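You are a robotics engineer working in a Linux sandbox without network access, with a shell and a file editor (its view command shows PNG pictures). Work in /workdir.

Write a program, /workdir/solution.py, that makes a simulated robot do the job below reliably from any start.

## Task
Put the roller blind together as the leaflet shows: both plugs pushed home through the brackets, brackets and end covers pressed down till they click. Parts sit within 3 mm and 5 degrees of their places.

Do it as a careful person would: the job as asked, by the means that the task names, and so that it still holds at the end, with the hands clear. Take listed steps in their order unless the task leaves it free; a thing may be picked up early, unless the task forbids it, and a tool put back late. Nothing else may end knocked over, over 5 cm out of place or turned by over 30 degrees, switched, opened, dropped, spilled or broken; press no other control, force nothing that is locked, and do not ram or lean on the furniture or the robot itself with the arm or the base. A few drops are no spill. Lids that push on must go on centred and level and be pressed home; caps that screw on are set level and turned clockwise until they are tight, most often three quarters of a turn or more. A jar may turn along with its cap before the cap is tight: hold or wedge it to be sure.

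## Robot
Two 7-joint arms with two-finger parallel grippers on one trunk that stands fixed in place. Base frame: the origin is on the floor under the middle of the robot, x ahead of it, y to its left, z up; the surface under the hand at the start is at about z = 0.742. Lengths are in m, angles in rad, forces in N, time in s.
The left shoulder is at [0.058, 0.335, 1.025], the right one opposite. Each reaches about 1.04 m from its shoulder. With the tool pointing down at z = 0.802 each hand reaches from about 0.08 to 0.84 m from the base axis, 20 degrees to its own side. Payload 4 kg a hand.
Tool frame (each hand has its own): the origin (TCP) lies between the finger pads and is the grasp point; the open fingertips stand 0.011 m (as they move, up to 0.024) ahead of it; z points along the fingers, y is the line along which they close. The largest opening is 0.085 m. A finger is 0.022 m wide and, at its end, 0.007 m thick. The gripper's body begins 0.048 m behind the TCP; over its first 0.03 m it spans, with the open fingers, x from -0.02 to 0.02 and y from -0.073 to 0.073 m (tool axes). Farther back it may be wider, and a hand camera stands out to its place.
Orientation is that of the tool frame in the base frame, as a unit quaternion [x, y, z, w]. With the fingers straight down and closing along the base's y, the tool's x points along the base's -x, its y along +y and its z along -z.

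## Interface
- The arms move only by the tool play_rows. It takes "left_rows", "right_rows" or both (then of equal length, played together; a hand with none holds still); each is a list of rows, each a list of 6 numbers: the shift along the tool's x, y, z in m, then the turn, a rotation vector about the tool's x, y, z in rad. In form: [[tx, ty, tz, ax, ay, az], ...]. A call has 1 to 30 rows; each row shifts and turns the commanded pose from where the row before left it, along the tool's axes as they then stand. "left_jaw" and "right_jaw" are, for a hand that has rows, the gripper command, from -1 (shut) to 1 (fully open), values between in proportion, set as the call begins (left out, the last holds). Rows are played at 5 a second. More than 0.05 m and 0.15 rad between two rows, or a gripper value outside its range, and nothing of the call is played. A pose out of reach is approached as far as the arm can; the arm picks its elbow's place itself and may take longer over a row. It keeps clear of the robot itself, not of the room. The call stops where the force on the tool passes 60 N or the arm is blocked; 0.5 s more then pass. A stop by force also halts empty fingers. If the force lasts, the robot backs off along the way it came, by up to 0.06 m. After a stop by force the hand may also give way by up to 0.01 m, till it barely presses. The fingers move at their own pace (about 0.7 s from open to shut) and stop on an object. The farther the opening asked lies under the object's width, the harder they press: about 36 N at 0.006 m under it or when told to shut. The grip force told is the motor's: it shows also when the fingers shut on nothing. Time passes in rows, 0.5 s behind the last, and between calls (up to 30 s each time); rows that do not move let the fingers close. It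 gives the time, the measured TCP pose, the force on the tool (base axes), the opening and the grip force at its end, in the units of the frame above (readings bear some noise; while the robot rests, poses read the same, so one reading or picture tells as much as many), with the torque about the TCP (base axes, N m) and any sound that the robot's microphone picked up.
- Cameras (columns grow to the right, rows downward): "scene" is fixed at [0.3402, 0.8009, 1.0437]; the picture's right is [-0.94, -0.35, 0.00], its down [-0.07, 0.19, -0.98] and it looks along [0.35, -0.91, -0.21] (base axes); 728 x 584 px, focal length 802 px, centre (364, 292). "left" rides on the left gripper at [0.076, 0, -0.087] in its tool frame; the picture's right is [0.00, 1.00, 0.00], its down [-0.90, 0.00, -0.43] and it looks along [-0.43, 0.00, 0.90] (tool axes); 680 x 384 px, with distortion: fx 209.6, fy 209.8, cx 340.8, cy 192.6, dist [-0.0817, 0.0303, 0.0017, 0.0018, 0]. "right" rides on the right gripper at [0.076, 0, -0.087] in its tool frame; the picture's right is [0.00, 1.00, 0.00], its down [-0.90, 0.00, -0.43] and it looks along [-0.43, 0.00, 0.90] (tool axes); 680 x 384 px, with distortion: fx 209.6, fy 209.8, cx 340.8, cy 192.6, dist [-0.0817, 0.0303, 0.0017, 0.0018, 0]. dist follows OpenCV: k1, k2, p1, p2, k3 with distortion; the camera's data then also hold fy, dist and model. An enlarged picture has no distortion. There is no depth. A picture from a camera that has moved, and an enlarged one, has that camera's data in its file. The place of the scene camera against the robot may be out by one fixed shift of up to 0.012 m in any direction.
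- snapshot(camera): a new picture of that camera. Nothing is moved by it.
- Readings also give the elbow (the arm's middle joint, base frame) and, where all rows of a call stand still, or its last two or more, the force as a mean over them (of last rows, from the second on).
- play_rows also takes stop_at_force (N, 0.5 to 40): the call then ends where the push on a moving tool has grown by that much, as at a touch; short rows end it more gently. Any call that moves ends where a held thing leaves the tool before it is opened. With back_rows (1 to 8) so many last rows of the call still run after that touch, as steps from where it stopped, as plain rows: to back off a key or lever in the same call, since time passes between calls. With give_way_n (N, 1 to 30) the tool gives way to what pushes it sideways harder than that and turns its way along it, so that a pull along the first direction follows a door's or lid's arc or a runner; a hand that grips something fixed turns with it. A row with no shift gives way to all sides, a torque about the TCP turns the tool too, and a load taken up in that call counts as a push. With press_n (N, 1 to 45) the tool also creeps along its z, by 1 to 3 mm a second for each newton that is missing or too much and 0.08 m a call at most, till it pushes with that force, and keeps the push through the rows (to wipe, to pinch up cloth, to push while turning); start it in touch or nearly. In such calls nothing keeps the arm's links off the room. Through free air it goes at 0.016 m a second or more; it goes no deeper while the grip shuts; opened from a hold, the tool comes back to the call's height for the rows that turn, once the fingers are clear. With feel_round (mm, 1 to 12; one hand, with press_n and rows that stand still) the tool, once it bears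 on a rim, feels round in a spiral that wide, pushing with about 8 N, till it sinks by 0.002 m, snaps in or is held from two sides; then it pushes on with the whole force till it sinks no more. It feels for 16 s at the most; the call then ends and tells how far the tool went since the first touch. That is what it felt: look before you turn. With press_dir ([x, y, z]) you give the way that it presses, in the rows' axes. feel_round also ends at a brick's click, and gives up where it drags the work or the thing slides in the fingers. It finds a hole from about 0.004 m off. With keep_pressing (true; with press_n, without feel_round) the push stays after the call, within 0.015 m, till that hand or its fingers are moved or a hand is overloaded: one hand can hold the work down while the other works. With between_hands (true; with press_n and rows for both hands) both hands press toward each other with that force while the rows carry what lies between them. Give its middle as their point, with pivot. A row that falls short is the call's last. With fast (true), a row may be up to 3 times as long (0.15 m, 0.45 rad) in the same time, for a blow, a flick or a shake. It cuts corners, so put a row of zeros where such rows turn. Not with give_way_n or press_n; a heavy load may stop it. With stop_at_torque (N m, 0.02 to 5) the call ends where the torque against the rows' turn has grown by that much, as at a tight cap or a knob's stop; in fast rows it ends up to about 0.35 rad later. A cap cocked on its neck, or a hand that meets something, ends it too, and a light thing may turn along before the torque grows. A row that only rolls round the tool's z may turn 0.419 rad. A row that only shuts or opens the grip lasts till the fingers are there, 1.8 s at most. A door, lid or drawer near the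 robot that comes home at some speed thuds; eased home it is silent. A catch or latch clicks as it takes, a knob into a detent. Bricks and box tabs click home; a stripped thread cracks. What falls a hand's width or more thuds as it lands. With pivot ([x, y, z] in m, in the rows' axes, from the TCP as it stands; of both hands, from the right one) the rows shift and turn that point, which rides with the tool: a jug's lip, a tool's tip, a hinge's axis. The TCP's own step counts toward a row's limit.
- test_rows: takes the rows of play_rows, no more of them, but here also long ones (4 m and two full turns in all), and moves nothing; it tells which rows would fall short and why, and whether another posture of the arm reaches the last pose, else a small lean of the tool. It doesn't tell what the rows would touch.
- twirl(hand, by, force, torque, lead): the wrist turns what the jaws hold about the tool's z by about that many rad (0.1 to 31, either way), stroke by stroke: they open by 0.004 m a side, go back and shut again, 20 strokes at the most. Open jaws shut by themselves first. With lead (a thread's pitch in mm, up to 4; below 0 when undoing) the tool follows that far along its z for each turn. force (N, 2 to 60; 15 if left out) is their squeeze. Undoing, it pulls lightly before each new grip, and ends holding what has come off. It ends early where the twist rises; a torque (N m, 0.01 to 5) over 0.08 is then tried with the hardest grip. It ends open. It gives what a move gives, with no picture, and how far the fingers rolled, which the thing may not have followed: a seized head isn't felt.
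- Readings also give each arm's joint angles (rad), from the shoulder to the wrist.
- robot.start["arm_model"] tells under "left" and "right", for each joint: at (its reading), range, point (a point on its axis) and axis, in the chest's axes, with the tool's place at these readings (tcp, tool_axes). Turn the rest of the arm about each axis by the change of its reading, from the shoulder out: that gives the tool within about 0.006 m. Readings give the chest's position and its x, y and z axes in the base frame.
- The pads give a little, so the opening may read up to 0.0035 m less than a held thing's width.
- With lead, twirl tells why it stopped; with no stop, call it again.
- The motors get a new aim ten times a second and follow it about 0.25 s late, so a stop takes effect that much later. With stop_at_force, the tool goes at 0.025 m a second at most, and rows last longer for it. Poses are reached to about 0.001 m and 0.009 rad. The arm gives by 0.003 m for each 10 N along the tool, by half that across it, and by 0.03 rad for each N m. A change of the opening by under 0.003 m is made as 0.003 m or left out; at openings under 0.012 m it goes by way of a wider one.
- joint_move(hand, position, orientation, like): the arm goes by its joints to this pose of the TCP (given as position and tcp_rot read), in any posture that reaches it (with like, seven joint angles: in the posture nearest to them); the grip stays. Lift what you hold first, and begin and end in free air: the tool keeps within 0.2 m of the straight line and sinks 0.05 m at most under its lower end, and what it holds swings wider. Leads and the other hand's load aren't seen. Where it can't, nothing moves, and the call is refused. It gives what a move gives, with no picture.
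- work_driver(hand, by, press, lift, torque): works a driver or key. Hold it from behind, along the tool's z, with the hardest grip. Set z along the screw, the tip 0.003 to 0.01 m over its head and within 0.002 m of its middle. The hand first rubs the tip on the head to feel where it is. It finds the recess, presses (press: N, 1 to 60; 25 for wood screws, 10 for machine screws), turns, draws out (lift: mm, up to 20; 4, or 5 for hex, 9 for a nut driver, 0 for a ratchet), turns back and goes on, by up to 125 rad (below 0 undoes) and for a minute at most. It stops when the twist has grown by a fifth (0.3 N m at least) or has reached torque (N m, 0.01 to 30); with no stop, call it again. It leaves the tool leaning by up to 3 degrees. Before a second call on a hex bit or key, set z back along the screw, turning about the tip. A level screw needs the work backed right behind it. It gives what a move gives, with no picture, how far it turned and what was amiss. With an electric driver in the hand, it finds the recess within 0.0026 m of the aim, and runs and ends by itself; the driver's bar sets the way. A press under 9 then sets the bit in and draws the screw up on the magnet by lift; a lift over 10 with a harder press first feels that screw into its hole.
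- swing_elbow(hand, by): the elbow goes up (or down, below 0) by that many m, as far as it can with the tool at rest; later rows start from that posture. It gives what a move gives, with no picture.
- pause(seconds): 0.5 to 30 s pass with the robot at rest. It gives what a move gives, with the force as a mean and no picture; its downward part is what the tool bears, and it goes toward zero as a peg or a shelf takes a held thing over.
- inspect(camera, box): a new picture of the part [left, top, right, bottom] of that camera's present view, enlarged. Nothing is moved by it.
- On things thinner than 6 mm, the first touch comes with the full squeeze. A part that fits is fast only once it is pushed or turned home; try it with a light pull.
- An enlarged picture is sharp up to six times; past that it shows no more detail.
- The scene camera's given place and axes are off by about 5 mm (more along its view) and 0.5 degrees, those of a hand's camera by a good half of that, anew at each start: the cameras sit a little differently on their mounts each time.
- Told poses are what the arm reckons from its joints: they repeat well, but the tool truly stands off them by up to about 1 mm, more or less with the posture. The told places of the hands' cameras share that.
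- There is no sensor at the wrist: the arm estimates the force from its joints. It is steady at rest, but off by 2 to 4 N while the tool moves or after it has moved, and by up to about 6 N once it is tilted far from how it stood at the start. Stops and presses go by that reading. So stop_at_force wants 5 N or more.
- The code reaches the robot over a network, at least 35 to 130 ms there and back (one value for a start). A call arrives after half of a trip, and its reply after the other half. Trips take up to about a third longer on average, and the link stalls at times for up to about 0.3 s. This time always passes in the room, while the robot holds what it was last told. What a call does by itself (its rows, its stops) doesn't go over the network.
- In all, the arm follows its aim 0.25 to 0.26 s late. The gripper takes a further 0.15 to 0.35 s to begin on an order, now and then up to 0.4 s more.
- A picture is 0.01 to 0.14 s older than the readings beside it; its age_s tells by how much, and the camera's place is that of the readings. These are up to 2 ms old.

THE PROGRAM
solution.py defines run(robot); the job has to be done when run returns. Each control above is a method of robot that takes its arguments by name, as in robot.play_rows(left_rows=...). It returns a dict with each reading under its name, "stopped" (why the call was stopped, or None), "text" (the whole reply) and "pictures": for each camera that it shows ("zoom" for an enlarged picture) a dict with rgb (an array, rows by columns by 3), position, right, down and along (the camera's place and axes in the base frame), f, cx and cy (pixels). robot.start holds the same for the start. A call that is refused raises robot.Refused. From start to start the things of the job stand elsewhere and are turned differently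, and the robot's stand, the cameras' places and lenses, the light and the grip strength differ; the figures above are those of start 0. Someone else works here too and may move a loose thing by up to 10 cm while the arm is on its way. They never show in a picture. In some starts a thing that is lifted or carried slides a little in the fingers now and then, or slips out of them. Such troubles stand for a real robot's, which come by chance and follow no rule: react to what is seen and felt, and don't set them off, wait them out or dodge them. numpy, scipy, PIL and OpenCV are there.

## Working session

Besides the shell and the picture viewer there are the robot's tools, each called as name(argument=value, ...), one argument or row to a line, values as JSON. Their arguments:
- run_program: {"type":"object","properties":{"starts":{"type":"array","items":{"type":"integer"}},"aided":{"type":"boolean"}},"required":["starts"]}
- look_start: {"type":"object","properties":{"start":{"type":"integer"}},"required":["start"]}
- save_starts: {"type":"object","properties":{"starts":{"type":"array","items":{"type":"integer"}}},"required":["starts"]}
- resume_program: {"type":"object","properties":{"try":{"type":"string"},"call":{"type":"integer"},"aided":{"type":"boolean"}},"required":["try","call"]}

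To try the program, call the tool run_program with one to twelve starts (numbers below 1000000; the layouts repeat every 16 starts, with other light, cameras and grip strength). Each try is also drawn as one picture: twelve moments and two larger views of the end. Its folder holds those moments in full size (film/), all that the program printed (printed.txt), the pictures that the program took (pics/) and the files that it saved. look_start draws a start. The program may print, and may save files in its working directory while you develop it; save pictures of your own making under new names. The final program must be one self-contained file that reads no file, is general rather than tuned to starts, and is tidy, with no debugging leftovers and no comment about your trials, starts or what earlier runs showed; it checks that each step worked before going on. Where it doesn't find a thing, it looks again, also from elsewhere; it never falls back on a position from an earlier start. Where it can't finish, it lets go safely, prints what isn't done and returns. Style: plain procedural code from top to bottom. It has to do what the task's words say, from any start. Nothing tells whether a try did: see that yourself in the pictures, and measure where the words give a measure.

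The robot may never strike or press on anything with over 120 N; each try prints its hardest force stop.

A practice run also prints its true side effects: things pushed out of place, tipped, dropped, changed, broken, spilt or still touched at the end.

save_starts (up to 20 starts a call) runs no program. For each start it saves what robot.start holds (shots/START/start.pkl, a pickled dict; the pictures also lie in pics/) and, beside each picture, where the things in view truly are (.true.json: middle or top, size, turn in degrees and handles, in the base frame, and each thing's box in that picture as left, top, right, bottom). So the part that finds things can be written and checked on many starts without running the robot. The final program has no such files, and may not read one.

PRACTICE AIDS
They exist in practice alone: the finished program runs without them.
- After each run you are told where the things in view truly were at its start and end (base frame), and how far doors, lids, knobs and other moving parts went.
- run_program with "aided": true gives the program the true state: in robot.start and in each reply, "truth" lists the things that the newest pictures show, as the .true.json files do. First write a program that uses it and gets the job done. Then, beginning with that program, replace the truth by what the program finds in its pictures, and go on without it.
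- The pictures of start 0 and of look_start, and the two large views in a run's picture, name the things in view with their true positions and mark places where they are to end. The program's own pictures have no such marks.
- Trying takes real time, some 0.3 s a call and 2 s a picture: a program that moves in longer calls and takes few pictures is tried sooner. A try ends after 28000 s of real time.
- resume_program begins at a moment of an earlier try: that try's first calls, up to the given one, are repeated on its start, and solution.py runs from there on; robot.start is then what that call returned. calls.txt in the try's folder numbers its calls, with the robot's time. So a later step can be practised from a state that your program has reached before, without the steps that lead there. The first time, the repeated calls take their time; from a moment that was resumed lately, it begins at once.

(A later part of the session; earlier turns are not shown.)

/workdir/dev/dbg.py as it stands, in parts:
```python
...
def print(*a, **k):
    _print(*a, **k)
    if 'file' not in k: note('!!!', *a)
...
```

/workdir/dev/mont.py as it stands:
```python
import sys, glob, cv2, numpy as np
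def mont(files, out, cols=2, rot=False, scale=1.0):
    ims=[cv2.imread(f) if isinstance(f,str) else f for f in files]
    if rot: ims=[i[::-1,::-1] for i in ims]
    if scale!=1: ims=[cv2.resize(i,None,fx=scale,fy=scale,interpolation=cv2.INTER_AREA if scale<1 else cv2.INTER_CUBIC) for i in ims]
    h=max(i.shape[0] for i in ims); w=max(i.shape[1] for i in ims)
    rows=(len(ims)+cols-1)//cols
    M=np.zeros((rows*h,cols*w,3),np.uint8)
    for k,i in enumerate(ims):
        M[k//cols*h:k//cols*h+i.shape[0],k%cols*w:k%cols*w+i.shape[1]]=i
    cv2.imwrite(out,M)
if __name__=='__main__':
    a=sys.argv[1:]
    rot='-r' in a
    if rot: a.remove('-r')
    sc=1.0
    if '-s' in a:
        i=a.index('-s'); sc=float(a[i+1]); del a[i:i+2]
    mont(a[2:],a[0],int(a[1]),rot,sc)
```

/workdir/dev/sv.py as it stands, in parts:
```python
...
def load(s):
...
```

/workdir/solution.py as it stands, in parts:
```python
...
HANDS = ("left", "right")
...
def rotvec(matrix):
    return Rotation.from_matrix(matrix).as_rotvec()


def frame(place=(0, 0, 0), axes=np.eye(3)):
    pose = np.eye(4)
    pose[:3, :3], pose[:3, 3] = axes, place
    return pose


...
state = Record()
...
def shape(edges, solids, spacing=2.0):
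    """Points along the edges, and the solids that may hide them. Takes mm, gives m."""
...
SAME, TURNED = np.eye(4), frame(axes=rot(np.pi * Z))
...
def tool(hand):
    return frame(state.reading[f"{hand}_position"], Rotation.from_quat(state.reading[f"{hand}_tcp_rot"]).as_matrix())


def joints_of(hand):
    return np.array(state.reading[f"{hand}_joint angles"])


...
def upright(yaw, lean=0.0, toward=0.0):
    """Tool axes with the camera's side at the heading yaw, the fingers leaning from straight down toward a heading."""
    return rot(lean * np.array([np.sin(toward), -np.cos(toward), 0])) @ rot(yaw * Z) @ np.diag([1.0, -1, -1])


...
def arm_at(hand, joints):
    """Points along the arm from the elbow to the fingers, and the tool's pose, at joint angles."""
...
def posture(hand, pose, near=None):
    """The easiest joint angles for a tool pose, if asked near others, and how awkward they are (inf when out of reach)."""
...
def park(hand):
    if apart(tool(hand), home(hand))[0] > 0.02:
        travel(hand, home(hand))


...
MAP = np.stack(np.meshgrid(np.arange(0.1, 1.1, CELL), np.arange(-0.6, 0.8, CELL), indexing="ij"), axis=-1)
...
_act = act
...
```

```bash
cd /workdir && cat dev/dbg.py dev/build.py dev/xb.py dev/lg.sh dev/tr.py dev/off.py dev/t9.py
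```

```text
import pickle, os, warnings
warnings.filterwarnings('ignore', 'Gimbal')
np.set_printoptions(suppress=True, precision=2, linewidth=200, legacy='1.25')
_n = [0, 0]
_log = open('log.txt', 'w')
def note(*a):
    print('[%d %.0fs]' % (_n[1], state.reading['time']), *[round(x, 2) if isinstance(x, float) else x for x in a], file=_log, flush=True)
_print = print
def print(*a, **k):
    _print(*a, **k)
    if 'file' not in k: note('!!!', *a)
def show(T): return '%s %s' % (np.round(T[:3, 3] * 1e3, 1), np.round(Rotation.from_matrix(T[:3, :3]).as_euler('ZYX', degrees=True), 1))
def dd(A, B): return '%s%s' % (np.round((A[:3, 3] - B[:3, 3]) * 1e3, 1), np.round(np.degrees(rotvec(A[:3, :3] @ B[:3, :3].T)), 1))
def to_bgr(view):
    l, b, r = np.moveaxis(view.image, 2, 0); b = b / 3; r = r / 2
    m = l - b / 3
    return np.clip(np.exp(np.dstack([m + b, m - r / 2, m + r / 2])) - 12, 0, 255).astype(np.uint8)
def dump(tag, view, items):
    im = to_bgr(view); im = np.clip(im * (125 / max(im.mean(), 60)), 0, 255).astype(np.uint8).copy()
    for k, item in enumerate(items):
        e = outline(item.form, item.pose, view, view.hiders + [(o.form.solids, o.pose, 0.3 * MM) for o in items if o is not item])
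        for w in e.where:
            cv2.circle(im, (int(w[0] * 16), int(w[1] * 16)), 12, (0, 0, 255) if k == 0 else (0, 255, 255), -1, cv2.LINE_AA, 4)
    _n[0] += 1
    cv2.putText(im, '%d %s c%d %s' % (_n[0], tag, _n[1], view.hand), (4, 14), 0, 0.5, (255, 255, 255))
    cv2.imwrite('dbg_%03d_c%03d_%s.jpg' % (_n[0], _n[1], tag.replace(' ', '_')), im)
def told(tag, hand, goal=None):
    r = state.reading
    extra = [l[:70] for l in r['text'].split('\n') if not l.startswith(('left_', 'right_', 'chest', 'time', 'left joints', 'right joints'))]
    note(tag, dd(tool(hand), goal) if goal is not None else '', 'F', force(hand), 'gap', gap(hand) * 1e3, *extra)
_truth = {}
def true_off(name, item):
    T = [t for t in _truth.get('all', []) if t['name'].endswith(name)]
    if not T: return ''
    d = min((centre(item) - t['centre'] for t in T), key=np.linalg.norm)
    return 'true%s' % np.round(d * 1e3, 1)
def truth_line(part, rail):
    T = _truth.get('all'); r = [t for t in T or [] if t['name'] == 'blind rail']
    if not r: return ''
    t = min(T, key=lambda t: np.linalg.norm(centre(part) - t['centre']) + (t is r[0]))
    R = rail.pose[:3, :3].T; e = R @ (rail.pose[:3, 3] - [0, 0, 0.003] - r[0]['centre']) * 1e3
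    return 'ERR rail %s part %s tilt %s' % (e.round(1), (R @ (centre(part) - t['centre']) * 1e3 - e).round(1), t['tilt'])
_act = act
def act(name, **arguments):
    _n[1] += 1
    try: reply = _act(name, **arguments)
    except state.robot.Refused as e:
        note('REFUSED', name, str(e)[:100], *[np.round(v, 2) if isinstance(v, list) else v for v in arguments.values() if np.size(v) < 8], joints_of(arguments.get('hand', 'left'))); raise
    except Failed:
        note('LOST at', show(tool('left')), show(tool('right')), name, [l for l in state.reading['text'].split('\n') if l.startswith('heard') or 'stopped' in l]); raise
    if reply.get('truth'): _truth['all'] = reply['truth']
    odd = [l for l in reply['text'].split('\n') if l.startswith('heard') or ('stopped' in l and 'as was asked' not in l) or 'short' in l]
    if odd: note('  *', name, *[l[:110] for l in odd])
    return reply
def checkpoint():
    note('CHECKPOINT', state.fitted[-1])
    keep = {k: v for k, v in vars(state).items() if k not in ('robot', 'reading')}
    keep['found'] = {n: [(p.pose, [w.form is p.form for w in KINDS[n].rests].index(True), p.merit) for p in ps] for n, ps in state.found.items()}
    keep['lens'] = {h: dict(state.lens[h], rgb=np.broadcast_to(np.float32(state.lens[h]['rgb'].mean()), (384, 680, 3))) for h in HANDS}
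    keep['calls'] = _n[1]
    pickle.dump(keep, open('state_%d.pkl' % len(state.fitted), 'wb'))
def restore():
    if RESUME:
        import base64, zlib
        keep = pickle.loads(zlib.decompress(base64.b64decode(RESUME)))
        keep['found'] = {n: [Record(name=n, pose=p, way=KINDS[n].rests[w], form=KINDS[n].rests[w].form, merit=m) for p, w, m in ps] for n, ps in keep['found'].items()}
        _n[1] = keep.pop('calls'); vars(state).update(keep)
_look = look
_looks = open('looks.pkl', 'wb')
def look(hand, point, half):
    v = _look(hand, point, half)
    meta = {k: x for k, x in vars(v).items() if k != 'image'}
    pickle.dump(dict(call=_n[1], meta=meta, level=float(state.lens[hand]['rgb'].mean()), mount=dict(state.mount), table=state.table, rail=state.rail, fitted=list(state.fitted),
                     truth=_truth.get('all'), grip=state.grip and (state.grip.hand, state.grip.name, tool(state.grip.hand) @ state.grip.held)), _looks); _looks.flush()
    return v
_run = run
def run(robot):
    _run(robot)
    robot.snapshot(camera='left')
import sys, glob, base64, zlib, pickle, numpy as np
src = ''.join(open(f).read() for f in sorted(glob.glob('/workdir/src/[a-y]_*.py'))) + open('/workdir/dev/dbg.py').read()
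r = None
if len(sys.argv) > 1:
    k = pickle.load(open(sys.argv[1], 'rb')); print('resume at call', k['calls'])
    for n in ('room', 'heights'): k[n] = k[n].astype(np.float32).round(3)
    r = base64.b64encode(zlib.compress(pickle.dumps(k), 9)).decode()
open('/workdir/solution.py', 'w').write(src + '\nRESUME = %r\n' % r)
# usage: xb.py state.pkl experiment.py
import sys, subprocess
subprocess.run(['python3', '/workdir/dev/build.py', sys.argv[1]])
s = open('/workdir/solution.py').read()
s += '''
def tru(hand='right'):
    T = act('inspect', camera=hand, box=[0, 0, 680, 384])['truth']
    r = [t for t in T if t['name'] == 'blind rail'][0]
    a = np.radians(r['yaw']); R = np.array([[np.cos(a), np.sin(a), 0], [-np.sin(a), np.cos(a), 0], [0, 0, 1]])
    s = 'rail %s t%s|' % (np.array(r['centre']) * 1e3, r['tilt'])
    for t in T:
        p = R @ (np.array(t['centre']) - r['centre']) * 1e3
        if t is not r and abs(p[1]) < 20 and abs(p[0]) < 230 and 'brack' not in t['name']: s += ' %s %s t%s' % (t['name'].split()[0 if 'plug' in t['name'] else 1][:4], p.round(), t['tilt'])
    return s
def run(robot):
    vars(state).update(robot=robot, reading=robot.start)
    restore()
    state.aim = {hand: tool(hand) for hand in HANDS}
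    experiment()
''' + open(sys.argv[2]).read()
open('/workdir/solution.py', 'w').write(s)
#!/bin/bash
# usage: lg.sh run from to
awk -v a=${2:-0} -v b=${3:-99999} '{n=substr($1,2)+0; if(n>=a&&n<=b) print}' /workdir/runs/$1/log.txt | grep -v '\[\]$' | sed -e 's/array//g; s/  */ /g; s/ doubt.*//; s/; the commanded.*//; s/stopped in row \([0-9]*\) ([a-z]* hand)/stop\1/; s/the force on the tool changed.*/touch/' | cut -c1-${W:-170}
import sys, pickle, numpy as np
np.set_printoptions(suppress=True, precision=1, linewidth=200)
f = open('/workdir/runs/%s/looks.pkl' % sys.argv[1], 'rb'); last=None
lo, hi = (int(sys.argv[2]), int(sys.argv[3])) if len(sys.argv) > 3 else (0, 1e9)
while True:
    try: d = pickle.load(f)
    except EOFError: break
    T = d['truth']
    if not T or not lo <= d['call'] <= hi: continue
    r = [t for t in T if t['name'] == 'blind rail']
    if not r: continue
    r = r[0]; a = np.radians(r['yaw']); R = np.array([[np.cos(a), np.sin(a), 0], [-np.sin(a), np.cos(a), 0], [0, 0, 1]])
    s = 'rail %s %s est %s |' % (np.array(r['centre']) * 1e3, r['yaw'], d['rail'][:3, 3] * 1e3)
    for t in T:
        p = R @ (np.array(t['centre']) - r['centre']) * 1e3
        if t is not r and abs(p[1]) < 20 and abs(p[0]) < 230: s += ' %s %s t%s' % (t['name'].split()[0 if 'plug' in t['name'] else 1][:4], p[[0, 2]], t['tilt'])
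    if s != last: print(d['call'], s)
    last = s
exec(open('/workdir/dev/vis.py').read())
import os, time
_src = open('/workdir/dev/dbg.py').read()
exec(_src[_src.index('def show'):_src.index('def told')].replace("cv2.imwrite('dbg_%03d_c%03d_%s.jpg' % (_n[0], _n[1], tag.replace(' ', '_')), im)", "return im"))
_n = [0, 0]
def note(*a): print(*a)
def true_off(*a): return ''
def load_run(run):
    out = {}; f = open('/workdir/runs/%s/looks.pkl' % run, 'rb')
    while True:
        try: d = pickle.load(f)
        except EOFError: break
        out[d['call']] = d
    pics = sorted(glob.glob('/workdir/runs/%s/pics/*_zoom.png' % run), key=lambda p: int(os.path.basename(p).split('_')[0]))
    for d, p in zip(out.values(), pics[-len(out):]): d['pic'] = p
    state.lens = {d['meta']['hand']: dict(rgb=np.float32([d['level']])) for d in out.values()}
    return out
def get_view(d):
    v = Record(**d['meta'])
    v.image = make_view(v.hand, dict(rgb=cv2.imread(d['pic'])[:, :, ::-1], right=X, down=Y, along=Z, position=X, f=1, cx=0, cy=0), []).image
    state.mount, state.table, state.rail, state.fitted = dict(d['mount']), d['table'], d['rail'], d['fitted']
    return v
exec(open('/workdir/dev/off.py').read())
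R = load_run('018_start2')
ims=[]
calls=[c for c in R if c-1 in R and R[c]['grip']]
for c in calls:
    a, b = get_view(R[c-1]), get_view(R[c]); hand, name, pose = R[c]['grip']
    T=R[c]['truth']; tr=[t for t in T if t['name']=='blind rail'][0]
    rail0=level(state.rail); rail0[2,3]=state.table+RAIL_HEIGHT
    out=[]
    for dx in (0,-4,4):
        bodies=[body(KINDS[name].form, pose, IN_HAND, a.told[:3,:3]@CAMERA[:3,:3].T), body(assembly(), rail0@frame(dx*MM*X), RAIL_PLAY)]
        fit(bodies,[a,b],2*MM); out.append(bodies)
    print(c,name,' | '.join('%.2f %.2f %s'%(p.share,r.share,((r.pose[:3,3]-tr['centre'])*1e3-[0,0,3]).round(1)) for p,r in out), dd(inv(out[0][1].pose)@out[0][0].pose, SAME))
    if c in (458,):
        best=max(out,key=lambda o:o[1].share); ims+=[dump('m',v,best) for v in (a,b)]+[to_bgr(v) for v in (a,b)]
mont(ims,'/tmp/m.jpg',2)
```

```bash
cd /workdir && W=190 dev/lg.sh 025_start19 | head -30; echo ------; W=230 dev/lg.sh 025_start24 | grep -E '!!!|REFUSED|CHECK|LOST|plan' | head -70
```

```text
[12 32s] rail [(0.7, ([0.6 , 0.25])), (0.48, ([0.61, 0.15])), (0.54, ([0.6, 0.2])), (0.5, ([0.35, 0.36])), (0.38, ([0.34, 0.09])), (0.49, ([ 0.34, -0.08]))]
[24 67s] calibrated left 5 0.92 [603.7 249.2 761.3] [-88.7 0. 0. ] [ 2. -0.1 1. ] [-0.3 -0.2 0.1]
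[25 72s] !!! Trying again: the right arm doesn't reach
[37 96s] rail [(0.77, ([0.6 , 0.25])), (0.51, ([0.61, 0.15])), (0.59, ([0.61, 0.2 ])), (0.55, ([0.6, 0.3])), (0.58, ([0.35, 0.37])), (0.5, ([0.85, 0.18]))]
[53 135s] calibrated left 5 0.92 [603.6 249.2 760.2] [-88.7 0. 0. ] [ 2. -0.7 2. ] [-0.3 -0.2 0.1]
[54 141s] !!! Trying again: the right arm doesn't reach
[66 167s] rail [(0.81, ([0.6 , 0.25])), (0.53, ([0.61, 0.15])), (0.62, ([0.61, 0.2 ])), (0.51, ([0.6 , 0.35])), (0.36, ([0.35, 0.38])), (0.43, ([0.34, 0.11]))]
[82 203s] calibrated left 5 0.91 [603.6 249. 760. ] [-88.7 0. 0. ] [ 2.1 -0.9 2. ] [-0.3 -0.3 0.1]
[83 209s] !!! Trying again: the right arm doesn't reach
[95 234s] rail [(0.78, ([0.6 , 0.25])), (0.55, ([0.61, 0.16])), (0.55, ([0.35, 0.36])), (0.59, ([0.61, 0.21])), (0.46, ([0.67, 0.58])), (0.58, ([0.6 , 0.28]))]
[111 272s] calibrated left 5 0.91 [603.6 249.2 761.1] [-88.7 0. 0. ] [ 2.1 -0.4 1.2] [-0.3 -0.2 0. ]
[112 278s] !!! Trying again: the right arm doesn't reach
[124 303s] rail [(0.71, ([0.6 , 0.25])), (0.5, ([0.61, 0.15])), (0.54, ([0.6, 0.2])), (0.49, ([0.35, 0.35])), (0.44, ([0.34, 0.08])), (0.44, ([0.6 , 0.35]))]
[140 341s] calibrated left 5 0.91 [603.3 249.2 761.2] [-88.8 0. 0. ] [ 2.1 -0.1 1.3] [-0.2 -0.2 0.1]
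[141 346s] !!! Trying again: the right arm doesn't reach
[153 371s] rail [(0.73, ([0.6 , 0.25])), (0.51, ([0.61, 0.15])), (0.56, ([0.61, 0.2 ])), (0.52, ([0.6, 0.3])), (0.24, ([0.35, 0.51])), (0.37, ([0.35, 0.4 ]))]
[169 408s] calibrated left 5 0.91 [603.6 249.1 760.5] [-88.7 0. 0. ] [ 1.8 -0.5 1.7] [-0.3 -0.2 0.1]
[170 414s] !!! Trying again: the right arm doesn't reach
[182 438s] rail [(0.78, ([0.6 , 0.25])), (0.5, ([0.61, 0.15])), (0.62, ([0.61, 0.2 ])), (0.58, ([0.6, 0.3])), (0.53, ([0.6 , 0.35])), (0.38, ([0.61, 0.1 ]))]
[198 477s] calibrated left 5 0.92 [603.5 249.2 761.9] [-88.7 -0. 0. ] [1.9 0. 0.8] [-0.3 -0.2 0.1]
[199 482s] !!! Trying again: the right arm doesn't reach
[211 510s] rail [(0.77, ([0.6 , 0.25])), (0.44, ([0.61, 0.15])), (0.57, ([0.61, 0.21])), (0.43, ([0.69, 0.58])), (0.4, ([0.34, 0.05])), (0.45, ([0.63, 0.58]))]
[227 547s] calibrated left 5 0.91 [603.5 249.3 761.1] [-88.7 0. 0. ] [ 1.9 -0.3 1.4] [-0.3 -0.2 0.1]
[228 553s] !!! Trying again: the right arm doesn't reach
[240 578s] rail [(0.74, ([0.6 , 0.25])), (0.5, ([0.61, 0.15])), (0.56, ([0.61, 0.22])), (0.53, ([0.35, 0.35])), (0.59, ([ 0.34, -0.01])), (0.66, ([0.85, 0.15]))]
[256 616s] calibrated left 5 0.91 [603.7 249.2 761.2] [-88.7 0. 0. ] [ 2.1 -0.5 1.1] [-0.3 -0.2 0. ]
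[257 622s] !!! Trying again: the right arm doesn't reach
[269 646s] rail [(0.73, ([0.6 , 0.25])), (0.48, ([0.61, 0.15])), (0.56, ([0.61, 0.2 ])), (0.52, ([0.6, 0.3])), (0.5, ([0.35, 0.35])), (0.48, ([0.6 , 0.35]))]
[285 684s] calibrated left 5 0.91 [603.4 249.3 762. ] [-88.8 -0. 0. ] [ 2.3 -0.1 0.9] [-0.3 -0.2 0. ]
[286 690s] !!! Trying again: the right arm doesn't reach
------
[23 68s] !!! Trying again: the rail is not where it was
[73 238s] plan bracket left 10 cost 0.12 pick 0.06 None
[116 316s] CHECKPOINT ('bracket', -1)
[116 316s] !!! Trying again: no bracket is to be seen
[132 374s] plan bracket left 15 cost 0.28 pick 0.18 None
[147 411s] REFUSED joint_move it found no way there; nothing moved right [0.31 0.16 0.88] [ 1.84 0.84 0.48 1.7 0.85 0.79 -2.23] [ 0.9 -0.03 0.44 -0.02] [ 0.39 0.36 1.67 2. 2.59 -1.19 -1.65]
[148 411s] REFUSED joint_move it found no way there; nothing moved right [0.31 0.16 0.88] [ 1.84 0.84 0.48 1.7 0.85 0.79 -2.23] [ 0.9 -0.03 0.44 -0.02] [ 0.39 0.36 1.67 2. 2.59 -1.19 -1.65]
[149 411s] REFUSED joint_move it found no way there; nothing moved right [0.31 0.16 0.98] [ 1.89 0.67 0.55 1.63 0.74 0.93 -1.98] [ 0.9 -0.03 0.44 -0.02] [ 0.39 0.36 1.67 2. 2.59 -1.19 -1.65]
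[151 426s] REFUSED joint_move it found no way there; nothing moved right [0.31 0.16 0.88] [ 1.84 0.84 0.48 1.7 0.85 0.79 -2.23] [ 0.9 -0.03 0.44 -0.02] [-1.85 0.17 -1.08 1.96 0.06 0.99 0.75]
[153 427s] REFUSED joint_move it found no way there; nothing moved right [0.31 0.16 0.98] [ 1.89 0.67 0.55 1.63 0.74 0.93 -1.98] [ 0.9 -0.03 0.44 -0.02] [-1.85 0.17 -1.08 1.96 0.06 0.99 0.75]
[153 427s] !!! Trying again: the right arm finds no way
[179 507s] !!! Trying again: no bracket is to be seen
[194 569s] plan bracket left 15 cost 0.27 pick 0.18 None
[208 592s] REFUSED joint_move it found no way there; nothing moved right [0.29 0.13 0.98] [ 1.71 0.47 0.35 1.7 0.61 0.9 -1.36] [0.93 0.2 0.32 0.03] [-1.85 0.18 -1.07 1.96 0.05 0.99 0.76]
[209 592s] REFUSED joint_move it found no way there; nothing moved right [0.29 0.13 0.88] [ 1.84 0.68 0.56 1.82 0.53 0.6 -1.42] [0.93 0.2 0.32 0.03] [-1.85 0.18 -1.07 1.96 0.05 0.99 0.76]
[211 594s] REFUSED joint_move it found no way there; nothing moved right [0.29 0.13 0.88] [ 1.84 0.68 0.56 1.82 0.53 0.6 -1.42] [0.93 0.2 0.32 0.03] [-1.85 0.18 -1.07 1.96 0.05 0.99 0.76]
[213 594s] REFUSED joint_move it found no way there; nothing moved right [0.29 0.13 0.98] [ 1.71 0.47 0.35 1.7 0.61 0.9 -1.36] [0.93 0.2 0.32 0.03] [-1.85 0.18 -1.07 1.96 0.05 0.99 0.76]
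[215 601s] REFUSED joint_move it found no way there; nothing moved right [0.29 0.13 0.88] [ 1.84 0.68 0.56 1.82 0.53 0.6 -1.42] [0.93 0.2 0.32 0.03] [ 0.15 0.09 1.14 2. -0.24 1.02 1.09]
[215 601s] !!! Trying again: the right arm finds no way
[241 682s] plan bracket left 10 cost 0.32 pick 0.05 None
[282 751s] CHECKPOINT ('bracket', 1)
[285 762s] plan roller right 0 cost 0.04 pick 0.02 None
[325 851s] CHECKPOINT ('roller', 0)
[327 854s] plan spring plug left 1 cost 0.14 pick 0.04 None
[380 960s] CHECKPOINT ('spring plug', -1)
[385 975s] plan idle plug right 0 cost 0.23 pick 0.03 None
[440 1082s] CHECKPOINT ('idle plug', 1)
[444 1097s] plan cover left 4 cost 1.38 pick 0.11 [620. 520. 769.8] [60. 0. 0.]
[457 1121s] REFUSED joint_move it found no way there; nothing moved left [0.61 0.51 0.88] [-0.14 0.88 -0.46 1.95 -1.3 -1.35 0.47] [ 0.73 0.42 0.46 -0.27] [-0.8 0.07 0.1 1.98 -0.14 1.01 0.97]
[459 1125s] REFUSED joint_move it found no way there; nothing moved left [0.61 0.51 0.88] [-0.14 0.88 -0.46 1.95 -1.3 -1.35 0.47] [ 0.73 0.42 0.46 -0.27] [ 0.27 0.65 -0.24 1.24 0.15 1.7 0. ]
[460 1125s] REFUSED joint_move it found no way there; nothing moved left [0.61 0.51 0.88] [-0.14 0.88 -0.46 1.95 -1.3 -1.35 0.47] [ 0.73 0.42 0.46 -0.27] [ 0.27 0.65 -0.24 1.24 0.15 1.7 0. ]
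[460 1125s] !!! Trying again: the left arm finds no way
[484 1202s] plan cover left 4 cost 1.28 pick 0.11 [620. -40. 769.8] [120. 0. 0.]
[504 1244s] plan cover left 0 cost 0.10 pick 0.01 None
[549 1345s] CHECKPOINT ('cover', -1)
[554 1357s] plan cover left 3 cost 1.23 pick 1.10 None
[572 1406s] REFUSED joint_move it found no way there; nothing moved right [0.28 0.13 0.88] [ 1.89 0.8 0.49 1.71 0.7 0.85 -1.56] [0.88 0.22 0.39 0.13] [ 0.41 0.36 1.68 2.01 2.59 -1.18 -1.65]
[573 1406s] REFUSED joint_move it found no way there; nothing moved right [ 0.3 -0.57 0.99] [-1.91 0.14 -1.16 1.98 0.03 0.99 0.75] [ 1. -0. 0.07 0. ] [ 0.41 0.36 1.68 2.01 2.59 -1.18 -1.65]
[574 1406s] REFUSED joint_move it found no way there; nothing moved right [0.28 0.13 0.88] [ 1.89 0.8 0.49 1.71 0.7 0.85 -1.56] [0.88 0.22 0.39 0.13] [ 0.41 0.36 1.68 2.01 2.59 -1.18 -1.65]
[575 1406s] REFUSED joint_move it found no way there; nothing moved right [0.28 0.13 0.98] [ 1.78 0.6 0.3 1.63 0.79 1.11 -1.46] [0.88 0.22 0.39 0.13] [ 0.41 0.36 1.68 2.01 2.59 -1.18 -1.65]
[576 1406s] REFUSED joint_move it found no way there; nothing moved right [ 0.3 -0.57 0.99] [-1.91 0.14 -1.16 1.98 0.03 0.99 0.75] [ 1. -0. 0.07 0. ] [ 0.41 0.36 1.68 2.01 2.59 -1.18 -1.65]
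[576 1406s] !!! Trying again: the right arm finds no way
[602 1495s] plan cover left 3 cost 1.23 pick 1.11 None
[619 1532s] REFUSED joint_move it found no way there; nothing moved right [0.29 0.09 0.98] [ 1.74 0.86 0.23 1.42 0.84 1.57 -1.38] [0.81 0.2 0.42 0.36] [-1.84 0.18 -1.07 1.95 0.06 1. 0.75]
[620 1532s] REFUSED joint_move it found no way there; nothing moved right [0.29 0.09 0.88] [ 1.72 1.03 0.2 1.44 0.82 1.46 -1.53] [0.81 0.2 0.42 0.36] [-1.84 0.18 -1.07 1.95 0.06 1. 0.75]
[622 1533s] REFUSED joint_move it found no way there; nothing moved right [0.29 0.09 0.88] [ 1.72 1.03 0.2 1.44 0.82 1.46 -1.53] [0.81 0.2 0.42 0.36] [-1.84 0.18 -1.07 1.95 0.06 1. 0.75]
[624 1534s] REFUSED joint_move it found no way there; nothing moved right [0.29 0.09 0.98] [ 1.74 0.86 0.23 1.42 0.84 1.57 -1.38] [0.81 0.2 0.42 0.36] [-1.84 0.18 -1.07 1.95 0.06 1. 0.75]
[626 1540s] REFUSED joint_move it found no way there; nothing moved right [0.29 0.09 0.88] [ 1.72 1.03 0.2 1.44 0.82 1.46 -1.53] [0.81 0.2 0.42 0.36] [ 0.13 0.09 1.12 2. -0.24 1.03 1.11]
[626 1540s] !!! Trying again: the right arm finds no way
[652 1620s] plan cover left 3 cost 1.46 pick 1.34 None
[670 1671s] REFUSED joint_move it found no way there; nothing moved right [0.28 0.13 0.88] [ 1.89 0.8 0.49 1.71 0.7 0.85 -1.56] [0.88 0.22 0.39 0.13] [ 0.4 0.37 1.69 2.01 2.58 -1.19 -1.64]
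[672 1684s] REFUSED joint_move it found no way there; nothing moved right [0.28 0.13 0.88] [ 1.89 0.8 0.49 1.71 0.7 0.85 -1.56] [0.88 0.22 0.39 0.13] [-1.83 0.18 -1.06 1.95 0.07 0.99 0.74]
[673 1684s] REFUSED joint_move it found no way there; nothing moved right [0.28 0.13 0.98] [ 1.78 0.6 0.3 1.63 0.78 1.11 -1.46] [0.88 0.22 0.39 0.13] [-1.83 0.18 -1.06 1.95 0.07 0.99 0.74]
[674 1684s] REFUSED joint_move it found no way there; nothing moved right [0.28 0.13 0.88] [ 1.89 0.8 0.49 1.71 0.7 0.85 -1.56] [0.88 0.22 0.39 0.13] [-1.83 0.18 -1.06 1.95 0.07 0.99 0.74]
[676 1685s] REFUSED joint_move it found no way there; nothing moved right [0.28 0.13 0.98] [ 1.78 0.6 0.3 1.63 0.78 1.11 -1.46] [0.88 0.22 0.39 0.13] [-1.83 0.18 -1.06 1.95 0.07 0.99 0.74]
[676 1685s] !!! Trying again: the right arm finds no way
[687 1708s] REFUSED joint_move it found no way there; nothing moved right [ 0.3 -0.06 1. ] [ 1. 0.11 0. 1.91 0.2 1.02 -1.1 ] [1. 0. 0.1 0. ] [-1.83 0.18 -1.06 1.95 0.06 0.99 0.74]
[689 1709s] REFUSED joint_move it found no way there; nothing moved right [ 0.3 -0.06 1. ] [ 1. 0.11 0. 1.91 0.2 1.02 -1.1 ] [1. 0. 0.1 0. ] [-1.83 0.18 -1.06 1.95 0.06 0.99 0.74]
[690 1709s] REFUSED joint_move it found no way there; nothing moved right [ 0.3 -0.06 1. ] [ 1. 0.11 0. 1.91 0.2 1.02 -1.1 ] [1. 0. 0.1 0. ] [-1.83 0.18 -1.06 1.95 0.06 0.99 0.74]
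[692 1710s] REFUSED joint_move it found no way there; nothing moved right [ 0.3 -0.06 1. ] [ 1. 0.11 0. 1.91 0.2 1.02 -1.1 ] [1. 0. 0.1 0. ] [-1.83 0.18 -1.06 1.95 0.06 0.99 0.74]
[694 1716s] REFUSED joint_move it found no way there; nothing moved right [ 0.3 -0.06 1. ] [ 1. 0.11 0. 1.91 0.2 1.02 -1.1 ] [1. 0. 0.1 0. ] [ 0.12 0.09 1.11 2. -0.24 1.03 1.1 ]
[694 1716s] !!! Trying again: the right arm finds no way
[710 1774s] plan cover left 3 cost 1.48 pick 1.36 None
[728 1812s] REFUSED joint_move it found no way there; nothing moved right [0.29 0.09 0.88] [ 1.72 1.03 0.2 1.44 0.82 1.46 -1.53] [0.81 0.2 0.42 0.36] [-1.84 0.18 -1.07 1.95 0.07 1. 0.74]
[730 1813s] REFUSED joint_move it found no way there; nothing moved right [0.29 0.09 0.98] [ 1.74 0.86 0.23 1.42 0.84 1.57 -1.38] [0.81 0.2 0.42 0.36] [-1.84 0.18 -1.07 1.95 0.07 1. 0.74]
[731 1813s] REFUSED joint_move it found no way there; nothing moved right [0.29 0.09 0.98] [ 1.74 0.86 0.23 1.42 0.84 1.57 -1.38] [0.81 0.2 0.42 0.36] [-1.84 0.18 -1.07 1.95 0.07 1. 0.74]
[733 1814s] REFUSED joint_move it found no way there; nothing moved right [0.29 0.09 0.88] [ 1.72 1.03 0.2 1.44 0.82 1.46 -1.53] [0.81 0.2 0.42 0.36] [-1.84 0.18 -1.07 1.95 0.07 1. 0.74]
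[735 1820s] REFUSED joint_move it found no way there; nothing moved right [0.29 0.09 0.88] [ 1.72 1.03 0.2 1.44 0.82 1.46 -1.53] [0.81 0.2 0.42 0.36] [ 0.08 0.09 1.07 2. -0.24 1.03 1.1 ]
[735 1820s] !!! Trying again: the right arm finds no way
[761 1902s] plan cover left 3 cost 1.56 pick 1.44 None
```

```bash
cd /workdir && W=200 dev/lg.sh 025_start16 | grep -E '!!!|REFUSED|CHECK|LOST|plan|laid' | head -40; echo -----; W=200 dev/lg.sh 025_start20 | grep -E '!!!|REFUSED|CHECK|LOST|plan|laid|spring plug \[' | head -30; cat dev/vis.py
```

```text
[47 150s] plan bracket left 11 cost 0.37 pick 0.18 None
[88 222s] CHECKPOINT ('bracket', -1)
[90 228s] plan bracket left 11 cost 0.28 pick 0.15 None
[131 303s] CHECKPOINT ('bracket', 1)
[133 307s] plan roller right 0 cost 0.07 pick 0.02 None
[169 380s] CHECKPOINT ('roller', 0)
[172 384s] plan spring plug left 0 cost 0.13 pick 0.01 None
[224 497s] CHECKPOINT ('spring plug', -1)
[227 510s] plan idle plug right 1 cost 0.12 pick 0.06 None
[280 618s] CHECKPOINT ('idle plug', 1)
[283 625s] plan cover right 5 cost 2.24 pick 0.64 [300. 80. 754.3] [ 0. 90. 0.]
[297 658s] laid [0.8 0.2 0.8][-0.1 0.1 -0.1] F [-0.9 0.1 3.1] gap 51.1
[301 662s] !!! Trying again: the cover did not stay where it was laid
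[319 731s] plan cover left 5 cost 1.69 pick 0.45 [740. 360. 754.3] [180. 90. 0.]
[334 769s] laid [-0. -0.2 1.2][ 0.1 0.1 -0.2] F [-1.8 0.7 -1.6] gap 50.8
[338 773s] plan cover left 3 cost 0.11 pick 0.00 None
[380 865s] CHECKPOINT ('cover', -1)
[384 879s] !!! Trying again: no cover is to be seen
[400 942s] !!! Trying again: no cover is to be seen
[416 1004s] !!! Trying again: no cover is to be seen
[432 1075s] !!! Trying again: no cover is to be seen
[448 1124s] !!! Trying again: no cover is to be seen
[465 1188s] !!! Trying again: no cover is to be seen
[482 1255s] !!! Trying again: no cover is to be seen
[497 1315s] !!! Trying again: no cover is to be seen
[514 1368s] !!! Trying again: no cover is to be seen
[531 1432s] !!! Trying again: no cover is to be seen
[544 1456s] !!! Trying again: no cover is to be seen
[559 1557s] !!! Trying again: no cover is to be seen
[559 1557s] !!! Not fitted: cover
-----
[46 126s] spring plug [(0.73, 0.5, 0, ([0.54, 0.36]))]
[49 168s] plan bracket left 10 cost 0.20 pick 0.11 None
[87 239s] CHECKPOINT ('bracket', -1)
[89 241s] plan bracket right 15 cost 0.34 pick 0.16 None
[129 324s] CHECKPOINT ('bracket', 1)
[131 331s] plan roller right 0 cost 1.51 pick 1.48 None
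[166 402s] CHECKPOINT ('roller', 0)
[168 405s] plan spring plug left 0 cost 0.13 pick 0.01 None
[179 426s] !!! Trying again: the spring plug slipped out of the fingers
[193 456s] spring plug [(0.51, 0.16, 0, ([ 0.42, -0.36]))]
[196 478s] !!! Trying again: no spring plug is to be seen
[208 500s] !!! Trying again: no spring plug is to be seen
[220 539s] !!! Trying again: no spring plug is to be seen
[232 575s] !!! Trying again: no spring plug is to be seen
[244 613s] !!! Trying again: no spring plug is to be seen
[256 650s] spring plug [(0.64, 0.24, 0, ([ 0.41, -0.38]))]
[259 672s] !!! Trying again: no spring plug is to be seen
[271 701s] !!! Trying again: no spring plug is to be seen
[283 738s] spring plug [(0.53, 0.16, 0, ([ 0.41, -0.42]))]
[286 762s] !!! Trying again: no spring plug is to be seen
[298 784s] spring plug [(0.53, 0.17, 0, ([ 0.41, -0.36]))]
[301 807s] !!! Trying again: no spring plug is to be seen
[313 830s] !!! Trying again: no spring plug is to be seen
[325 866s] !!! Trying again: no spring plug is to be seen
[325 866s] !!! Not fitted: spring plug, idle plug, cover, cover
import sys, pickle, glob, json
sys.path.insert(0, '/workdir/dev')
from mont import mont
for f in sorted(glob.glob('/workdir/src/[a-y]_*.py')): exec(compile(open(f).read(), f, 'exec'))
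if 'state' not in globals():
    state = Record(); PIXEL_MIDDLE = 0.5
state.mount = {h: np.eye(4) for h in HANDS}
np.set_printoptions(suppress=True, precision=2, linewidth=170)
def to_bgr(view):
    l, b, r = np.moveaxis(view.image, 2, 0); b = b / 3; r = r / 2
    m = l - b / 3
    return np.clip(np.exp(np.dstack([m + b, m - r / 2, m + r / 2])) - 12, 0, 255).astype(np.uint8)
def draw(view, items, gain=1.0):
    im = np.clip(to_bgr(view) * gain, 0, 255).astype(np.uint8).copy()
    for form, pose in items:
        e = outline(form, pose, view)
        for w, rim in zip(e.where, e.rim):
            cv2.circle(im, (int(w[0] * 16), int(w[1] * 16)), 16, (0, 0, 255) if rim else (0, 255, 255), -1, cv2.LINE_AA, 4)
    return im
def show(T): return '%s %s' % (np.round(T[:3, 3] * 1e3, 2), np.round(Rotation.from_matrix(T[:3, :3]).as_euler('ZYX', degrees=True), 2))
def fit_dims(maker, dims, groups, spread, fixed={}, iters=5, tol=0.6 * MM, mounts=False):
    """groups: list of [pose, views]; the dims are shared"""
    names = list(dims); d = np.array([dims[k] for k in names], float)
    for it in range(iters):
        form = maker(**dict(zip(names, d)), **fixed)
        for g in groups: g[0] = fit(form, g[0], g[1], spread, start=tol, calibrate=mounts).pose
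        dP = []
        for k in range(len(d)):
            e = d.copy(); e[k] += 1e-4
            dP.append((maker(**dict(zip(names, e)), **fixed).points - form.points) / 1e-4)
        n = len(d) + 6 * len(groups)
        H = np.diag(np.r_[np.full(len(d), 1 / 2.0 ** 2), np.tile(1 / np.square(spread), len(groups))]); b = np.zeros(n)
        for gi, (pose, views) in enumerate(groups):
            for v in views:
                e = find_edges(form, pose, v, tol)
                if e is None: continue
                cam = camera_of(v); arms = form.points[e.index] @ pose[:3, :3].T
                miss = np.sum(apply(inv(cam), arms + pose[:3, 3]) * e.planes, 1); pl = e.planes @ cam[:3, :3].T
                J = np.zeros((len(miss), n))
                for k in range(len(d)): J[:, k] = np.sum(dP[k][e.index] @ pose[:3, :3].T * pl, 1)
                J[:, len(d) + 6 * gi:len(d) + 6 * gi + 6] = np.c_[pl, np.cross(arms, pl)]
                w = e.strength * e.lengths / (8 * MM) / e.noise ** 2 / (1 + (miss / tol) ** 2) ** 2
                H += J.T @ (J * w[:, None]); b += J.T @ (w * miss)
        d -= np.linalg.solve(H, b)[:len(d)]
    sd = np.sqrt(np.diag(np.linalg.inv(H)))
    print(' '.join('%s=%.2f(%.2f)' % (k, v, s) for k, v, s in zip(names, d, sd)))
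    return maker(**dict(zip(names, d)), **fixed)
```

```bash
cd /workdir && ls runs/025_start24 | grep -v dbg_ | head -20; ls runs/025_start24/film | head -20; python3 -c "
import pickle
s=pickle.load(open('shots/0/start.pkl','rb'))
for j in s['arm_model']['right']['joints'] if 'joints' in s['arm_model']['right'] else s['arm_model']['right']: print(j)
print(s.keys())"
```

```text
calls.txt
film
film.png
log.txt
looks.pkl
pics
printed.txt
solution.py
state_1.pkl
state_2.pkl
state_3.pkl
state_4.pkl
state_5.pkl
state_6.pkl
00_0s.png
01_77s.png
02_119s.png
03_239s.png
04_331s.png
05_567s.png
06_787s.png
07_1154s.png
08_1351s.png
09_1671s.png
10_1965s.png
11_2393s.png
at
range
point
axis
slides
tcp
tool_axes
dict_keys(['stopped', 'text', 'time', 'left_position', 'left_tcp_rot', 'left_contact_force', 'left_wrist_torque', 'left_finger_gap', 'left_grip_force', 'left_joint angles', 'left_elbow', 'right_position', 'right_tcp_rot', 'right_contact_force', 'right_wrist_torque', 'right_finger_gap', 'right_grip_force', 'right_joint angles', 'right_elbow', 'chest position', 'chest axes', 'pictures', 'arm_model'])
```

View /workdir/runs/025_start24/film.png

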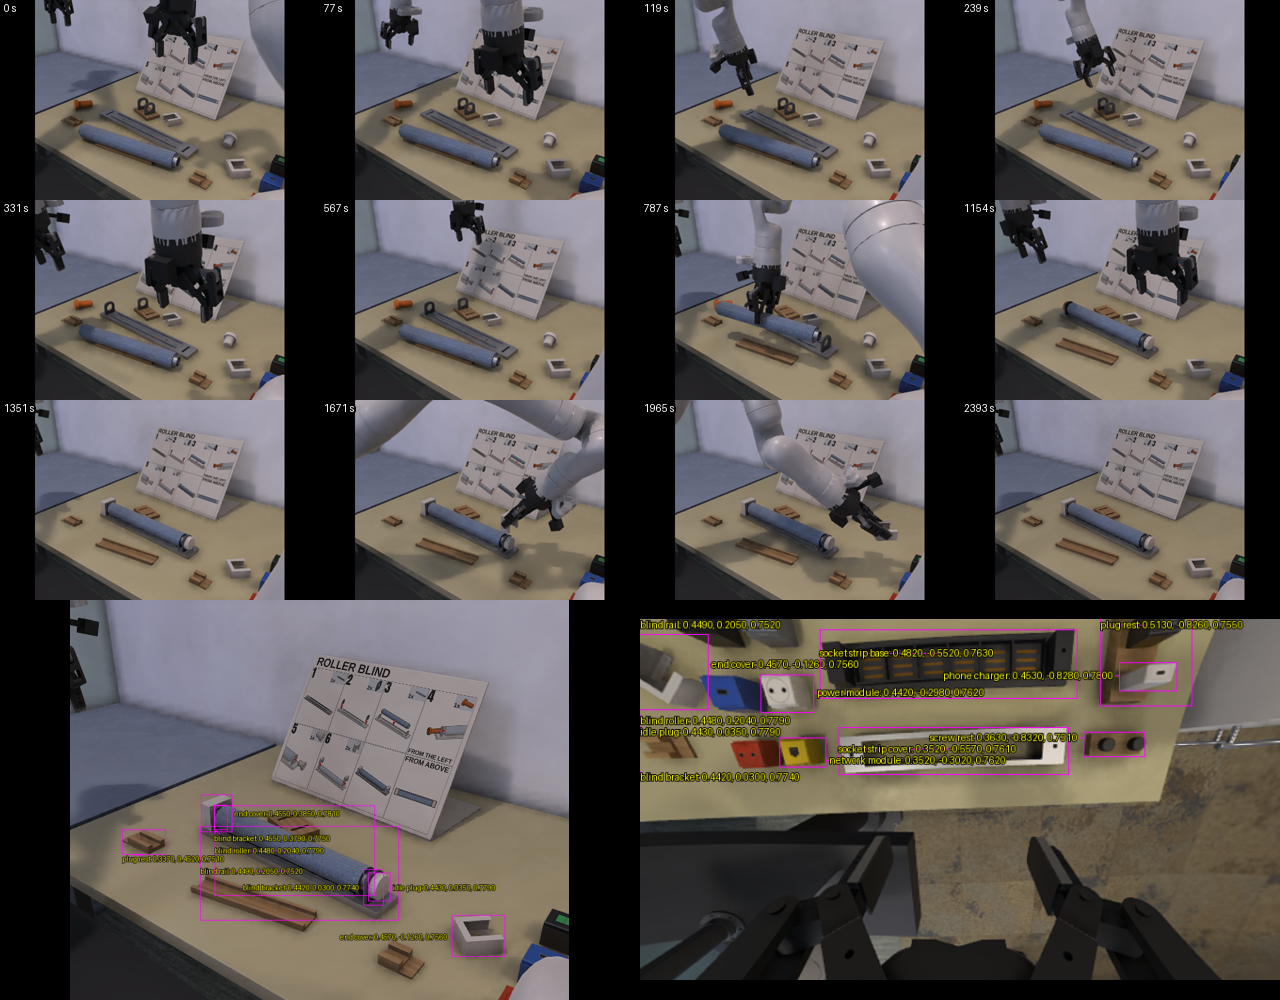

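```bash
cd /workdir && python3 -c "
import pickle
s=pickle.load(open('shots/0/start.pkl','rb'))
for k,v in s['arm_model']['right'].items(): print(k,v)"
```

```text
at [0.07453, 0.59062, -0.59882, 1.29922, 0.32777, 1.34879, 2.47662]
range [[-3.05433, 3.05433], [-2.19911, 2.19911], [-3.05433, 3.05433], [0.03491, 2.53073], [-3.05433, 3.05433], [-2.04204, 2.04204], [-3.05433, 3.05433]]
point [[0.06, -0.33, -0.1284], [0.0604, -0.3354, 0.0], [0.1777, -0.333, 0.1747], [0.2912, -0.3193, 0.3515], [0.4478, -0.1888, 0.3076], [0.529, -0.1249, 0.2842], [0.5289, -0.1248, 0.1168]]
axis [[0.0, 0.0, 1.0], [-0.0744, 0.9972, 0.0], [-0.5553, -0.0414, -0.8306], [-0.5283, 0.7889, 0.3139], [-0.7677, -0.6018, 0.2204], [-0.617, 0.787, -0.0001], [0.0002, 0.0003, 1.0]]
slides [False, False, False, False, False, False, False]
tcp [0.5289, -0.1249, -0.0253]
tool_axes [[-1.0, 0.0001, 0.0002], [0.0001, 1.0, -0.0003], [-0.0002, -0.0003, -1.0]]
```

```bash
cd /workdir && cat > dev/x4.py <<'EOF'
def run(robot):
    vars(state).update(robot=robot, reading=robot.start, lens=robot.start["pictures"], mount={hand: SAME for hand in HANDS},
                       table=0.742, levels={}, table_colour={}, heights=np.zeros(MAP.shape[:2]), rail=None, found={},
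                       fitted=[], grip=None, placed=False, clicked=False, clicks=0, pops=0, surveys=0)
    state.aim = {hand: tool(hand) for hand in HANDS}
    def jm(hand, pose):
        j, c = posture(hand, pose)
        if j is None: return 'none'
        try:
            _act("joint_move", hand=hand, position=pose[:3, 3].tolist(), like=j.tolist(), orientation=Rotation.from_matrix(pose[:3, :3]).as_quat().tolist())
            return 'ok %s got %s' % (j.round(2), joints_of(hand).round(2))
        except robot.Refused as e:
            return 'REF %s %s' % (j.round(2), str(e)[:80])
    park('right')
    print(jm('left', frame((0.42, 0.1, 1.15), upright(0, 0.9, np.pi))))
    robot.snapshot(camera='left')
    print(jm('left', frame((0.42, 0.1, 1.15), upright(0, 0.5, np.pi))))
    robot.snapshot(camera='left')
    park('left')
    for p, q in (((0.31, 0.16, 0.98), (0.9, -0.03, 0.44, -0.02)), ((0.29, 0.13, 0.98), (0.93, 0.2, 0.32, 0.03)), ((0.29, 0.09, 0.98), (0.81, 0.2, 0.42, 0.36))):
        for dx in (0.12, 0.08, 0.04, 0):
            pose = frame(np.array(p) + dx * X, Rotation.from_quat(q).as_matrix())
            j = posture('right', pose)[0]
            pts = arm_at('right', j)[0]
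            t = tool('right')
            print(robot.test_rows(right_rows=[np.r_[t[:3, :3].T @ (pose[:3, 3] - t[:3, 3]), rotvec(t[:3, :3].T @ pose[:3, :3])].tolist()])['text'][:400])
            print(p, dx, 'elbow', pts[0].round(2), 'wrist', pts[4].round(2), jm('right', pose))
    robot.snapshot(camera='left')
EOF
python3 dev/build.py && cat dev/x4.py >> solution.py
```

```text
(no output)
```

run_program(
  starts=[24],
  aided=true,
)

```text
start 24: the program ran to its end; ended at 39 s after 31 calls; force stops 0; side effects: none; picture: runs/026_start24/film.png
truly, at the start (base frame, m): blind rail middle [0.447, 0.206, 0.752], turned -93.0 degrees; blind roller middle [0.33, 0.171, 0.771], turned -80.0 degrees; spring plug middle [0.434, 0.511, 0.76], turned -25.0 degrees; idle plug middle [0.554, -0.051, 0.76], turned 8.0 degrees; blind bracket middle [0.559, 0.309, 0.774], turned -108.0 degrees; blind bracket middle [0.544, 0.261, 0.774], turned -108.0 degrees; end cover middle [0.56, 0.171, 0.756], turned -109.0 degrees; end cover middle [0.452, -0.126, 0.756], turned 53.0 degrees; plug rest middle [0.358, -0.069, 0.751], turned -88.0 degrees; roller rest middle [0.33, 0.171, 0.749], turned -80.0 degrees; plug rest middle [0.337, 0.452, 0.751], turned 92.0 degrees; backup power module middle [0.349, -0.222, 0.762], turned -88.0 degrees; data module middle [0.439, -0.219, 0.762], turned -88.0 degrees; switch module middle [0.529, -0.215, 0.762], turned -88.0 degrees; bracket rest middle [0.552, 0.285, 0.749], turned -108.0 degrees; network module middle [0.352, -0.302, 0.762], turned -88.0 degrees
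truly, at the end (base frame, m): blind rail middle [0.447, 0.206, 0.752], turned -93.0 degrees; blind roller middle [0.33, 0.171, 0.771], turned -80.0 degrees; spring plug middle [0.434, 0.511, 0.76], turned -25.0 degrees; idle plug middle [0.554, -0.051, 0.76], turned 8.0 degrees; blind bracket middle [0.559, 0.309, 0.774], turned -108.0 degrees; blind bracket middle [0.544, 0.261, 0.774], turned -108.0 degrees; end cover middle [0.56, 0.171, 0.756], turned -109.0 degrees; end cover middle [0.452, -0.126, 0.756], turned 53.0 degrees; roller rest middle [0.33, 0.171, 0.749], turned -80.0 degrees; plug rest middle [0.337, 0.452, 0.751], turned 92.0 degrees; plug rest middle [0.358, -0.069, 0.751], turned -88.0 degrees; bracket rest middle [0.552, 0.285, 0.749], turned -108.0 degrees; backup power module middle [0.349, -0.222, 0.762], turned -88.0 degrees; data module middle [0.439, -0.219, 0.762], turned -88.0 degrees; switch module middle [0.529, -0.215, 0.762], turned -88.0 degrees; water filter middle [-0.048, 0.748, 0.797], turned 2.0 degrees
REF [ 0.47  0.98  0.57  0.38 -0.94  2.67 -0.58] it found no way there; nothing moved
REF [ 0.67  0.7   0.69  0.73 -0.57  2.3  -0.29] it found no way there; nothing moved
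every row is in reach
(0.31, 0.16, 0.98) 0.12 elbow [ 0.04 -0.06  1.34] wrist [0.19 0.16 1.17] ok [ 1.63  0.71  0.53  1.56  0.78  0.78 -1.86] got [ 1.64  0.69  0.54  1.59  0.8   0.77 -1.88]
every row is in reach
(0.31, 0.16, 0.98) 0.08 elbow [ 0.02 -0.07  1.35] wrist [0.15 0.16 1.17] ok [ 1.72  0.7   0.54  1.59  0.77  0.83 -1.91] got [ 1.73  0.67  0.54  1.62  0.79  0.82 -1.93]
every row is in reach
(0.31, 0.16, 0.98) 0.04 elbow [-0.   -0.08  1.35] wrist [0.11 0.16 1.17] REF [ 1.81  0.69  0.54  1.61  0.75  0.88 -1.95] it found no way there; nothing moved
every row is in reach
(0.31, 0.16, 0.98) 0 elbow [ 0.02 -0.09  1.36] wrist [0.07 0.16 1.17] REF [ 1.73  0.64  0.28  1.62  0.9   1.04 -2.11] it found no way there; nothing moved
every row is in reach
(0.29, 0.13, 0.98) 0.12 elbow [ 0.09 -0.13  1.39] wrist [0.22 0.11 1.23] ok [ 1.43  0.53  0.32  1.62  0.59  0.76 -1.13] got [ 1.42  0.5   0.31  1.65  0.61  0.76 -1.14]
every row is in reach
(0.29, 0.13, 0.98) 0.08 elbow [ 0.07 -0.13  1.39] wrist [0.18 0.11 1.23] ok [ 1.52  0.5   0.34  1.66  0.61  0.8  -1.21] got [ 1.51  0.48  0.32  1.69  0.63  0.79 -1.23]
every row is in reach
(0.29, 0.13, 0.98) 0.04 elbow [ 0.05 -0.14  1.4 ] wrist [0.14 0.11 1.23] ok [ 1.62  0.49  0.35  1.69  0.62  0.84 -1.29] got [ 1.6   0.46  0.31  1.72  0.65  0.84 -1.32]
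every row is in reach
(0.29, 0.13, 0.98) 0 elbow [ 0.03 -0.14  1.4 ] wrist [0.1  0.11 1.23] ok [ 1.71  0.48  0.35  1.71  0.62  0.88 -1.36] got [ 1.7   0.45  0.34  1.74  0.64  0.88 -1.38]
every row is in reach
(0.29, 0.09, 0.98) 0.12 elbow [ 0.07 -0.01  1.3 ] wrist [0.16 0.22 1.1 ] ok [ 1.52  0.87  0.23  1.4   0.96  1.42 -1.29] got [ 1.53  0.86  0.25  1.42  0.95  1.41 -1.29]
every row is in reach
(0.29, 0.09, 0.98) 0.08 elbow [ 0.05 -0.02  1.3 ] wrist [0.12 0.22 1.1 ] ok [ 1.59  0.86  0.23  1.42  0.92  1.46 -1.32] got [ 1.6   0.84  0.23  1.45  0.92  1.46 -1.33]
every row is in reach
(0.29, 0.09, 0.98) 0.04 elbow [ 0.03 -0.02  1.3 ] wrist [0.08 0.22 1.1 ] REF [ 1.67  0.86  0.23  1.43  0.87  1.51 -1.35] it found no way there; nothing moved
every row is in reach
(0.29, 0.09, 0.98) 0 elbow [-0.04 -0.02  1.29] wrist [0.04 0.22 1.1 ] REF [ 1.86  0.89  0.45  1.43  0.71  1.47 -1.28] it found no way there; nothing moved
```

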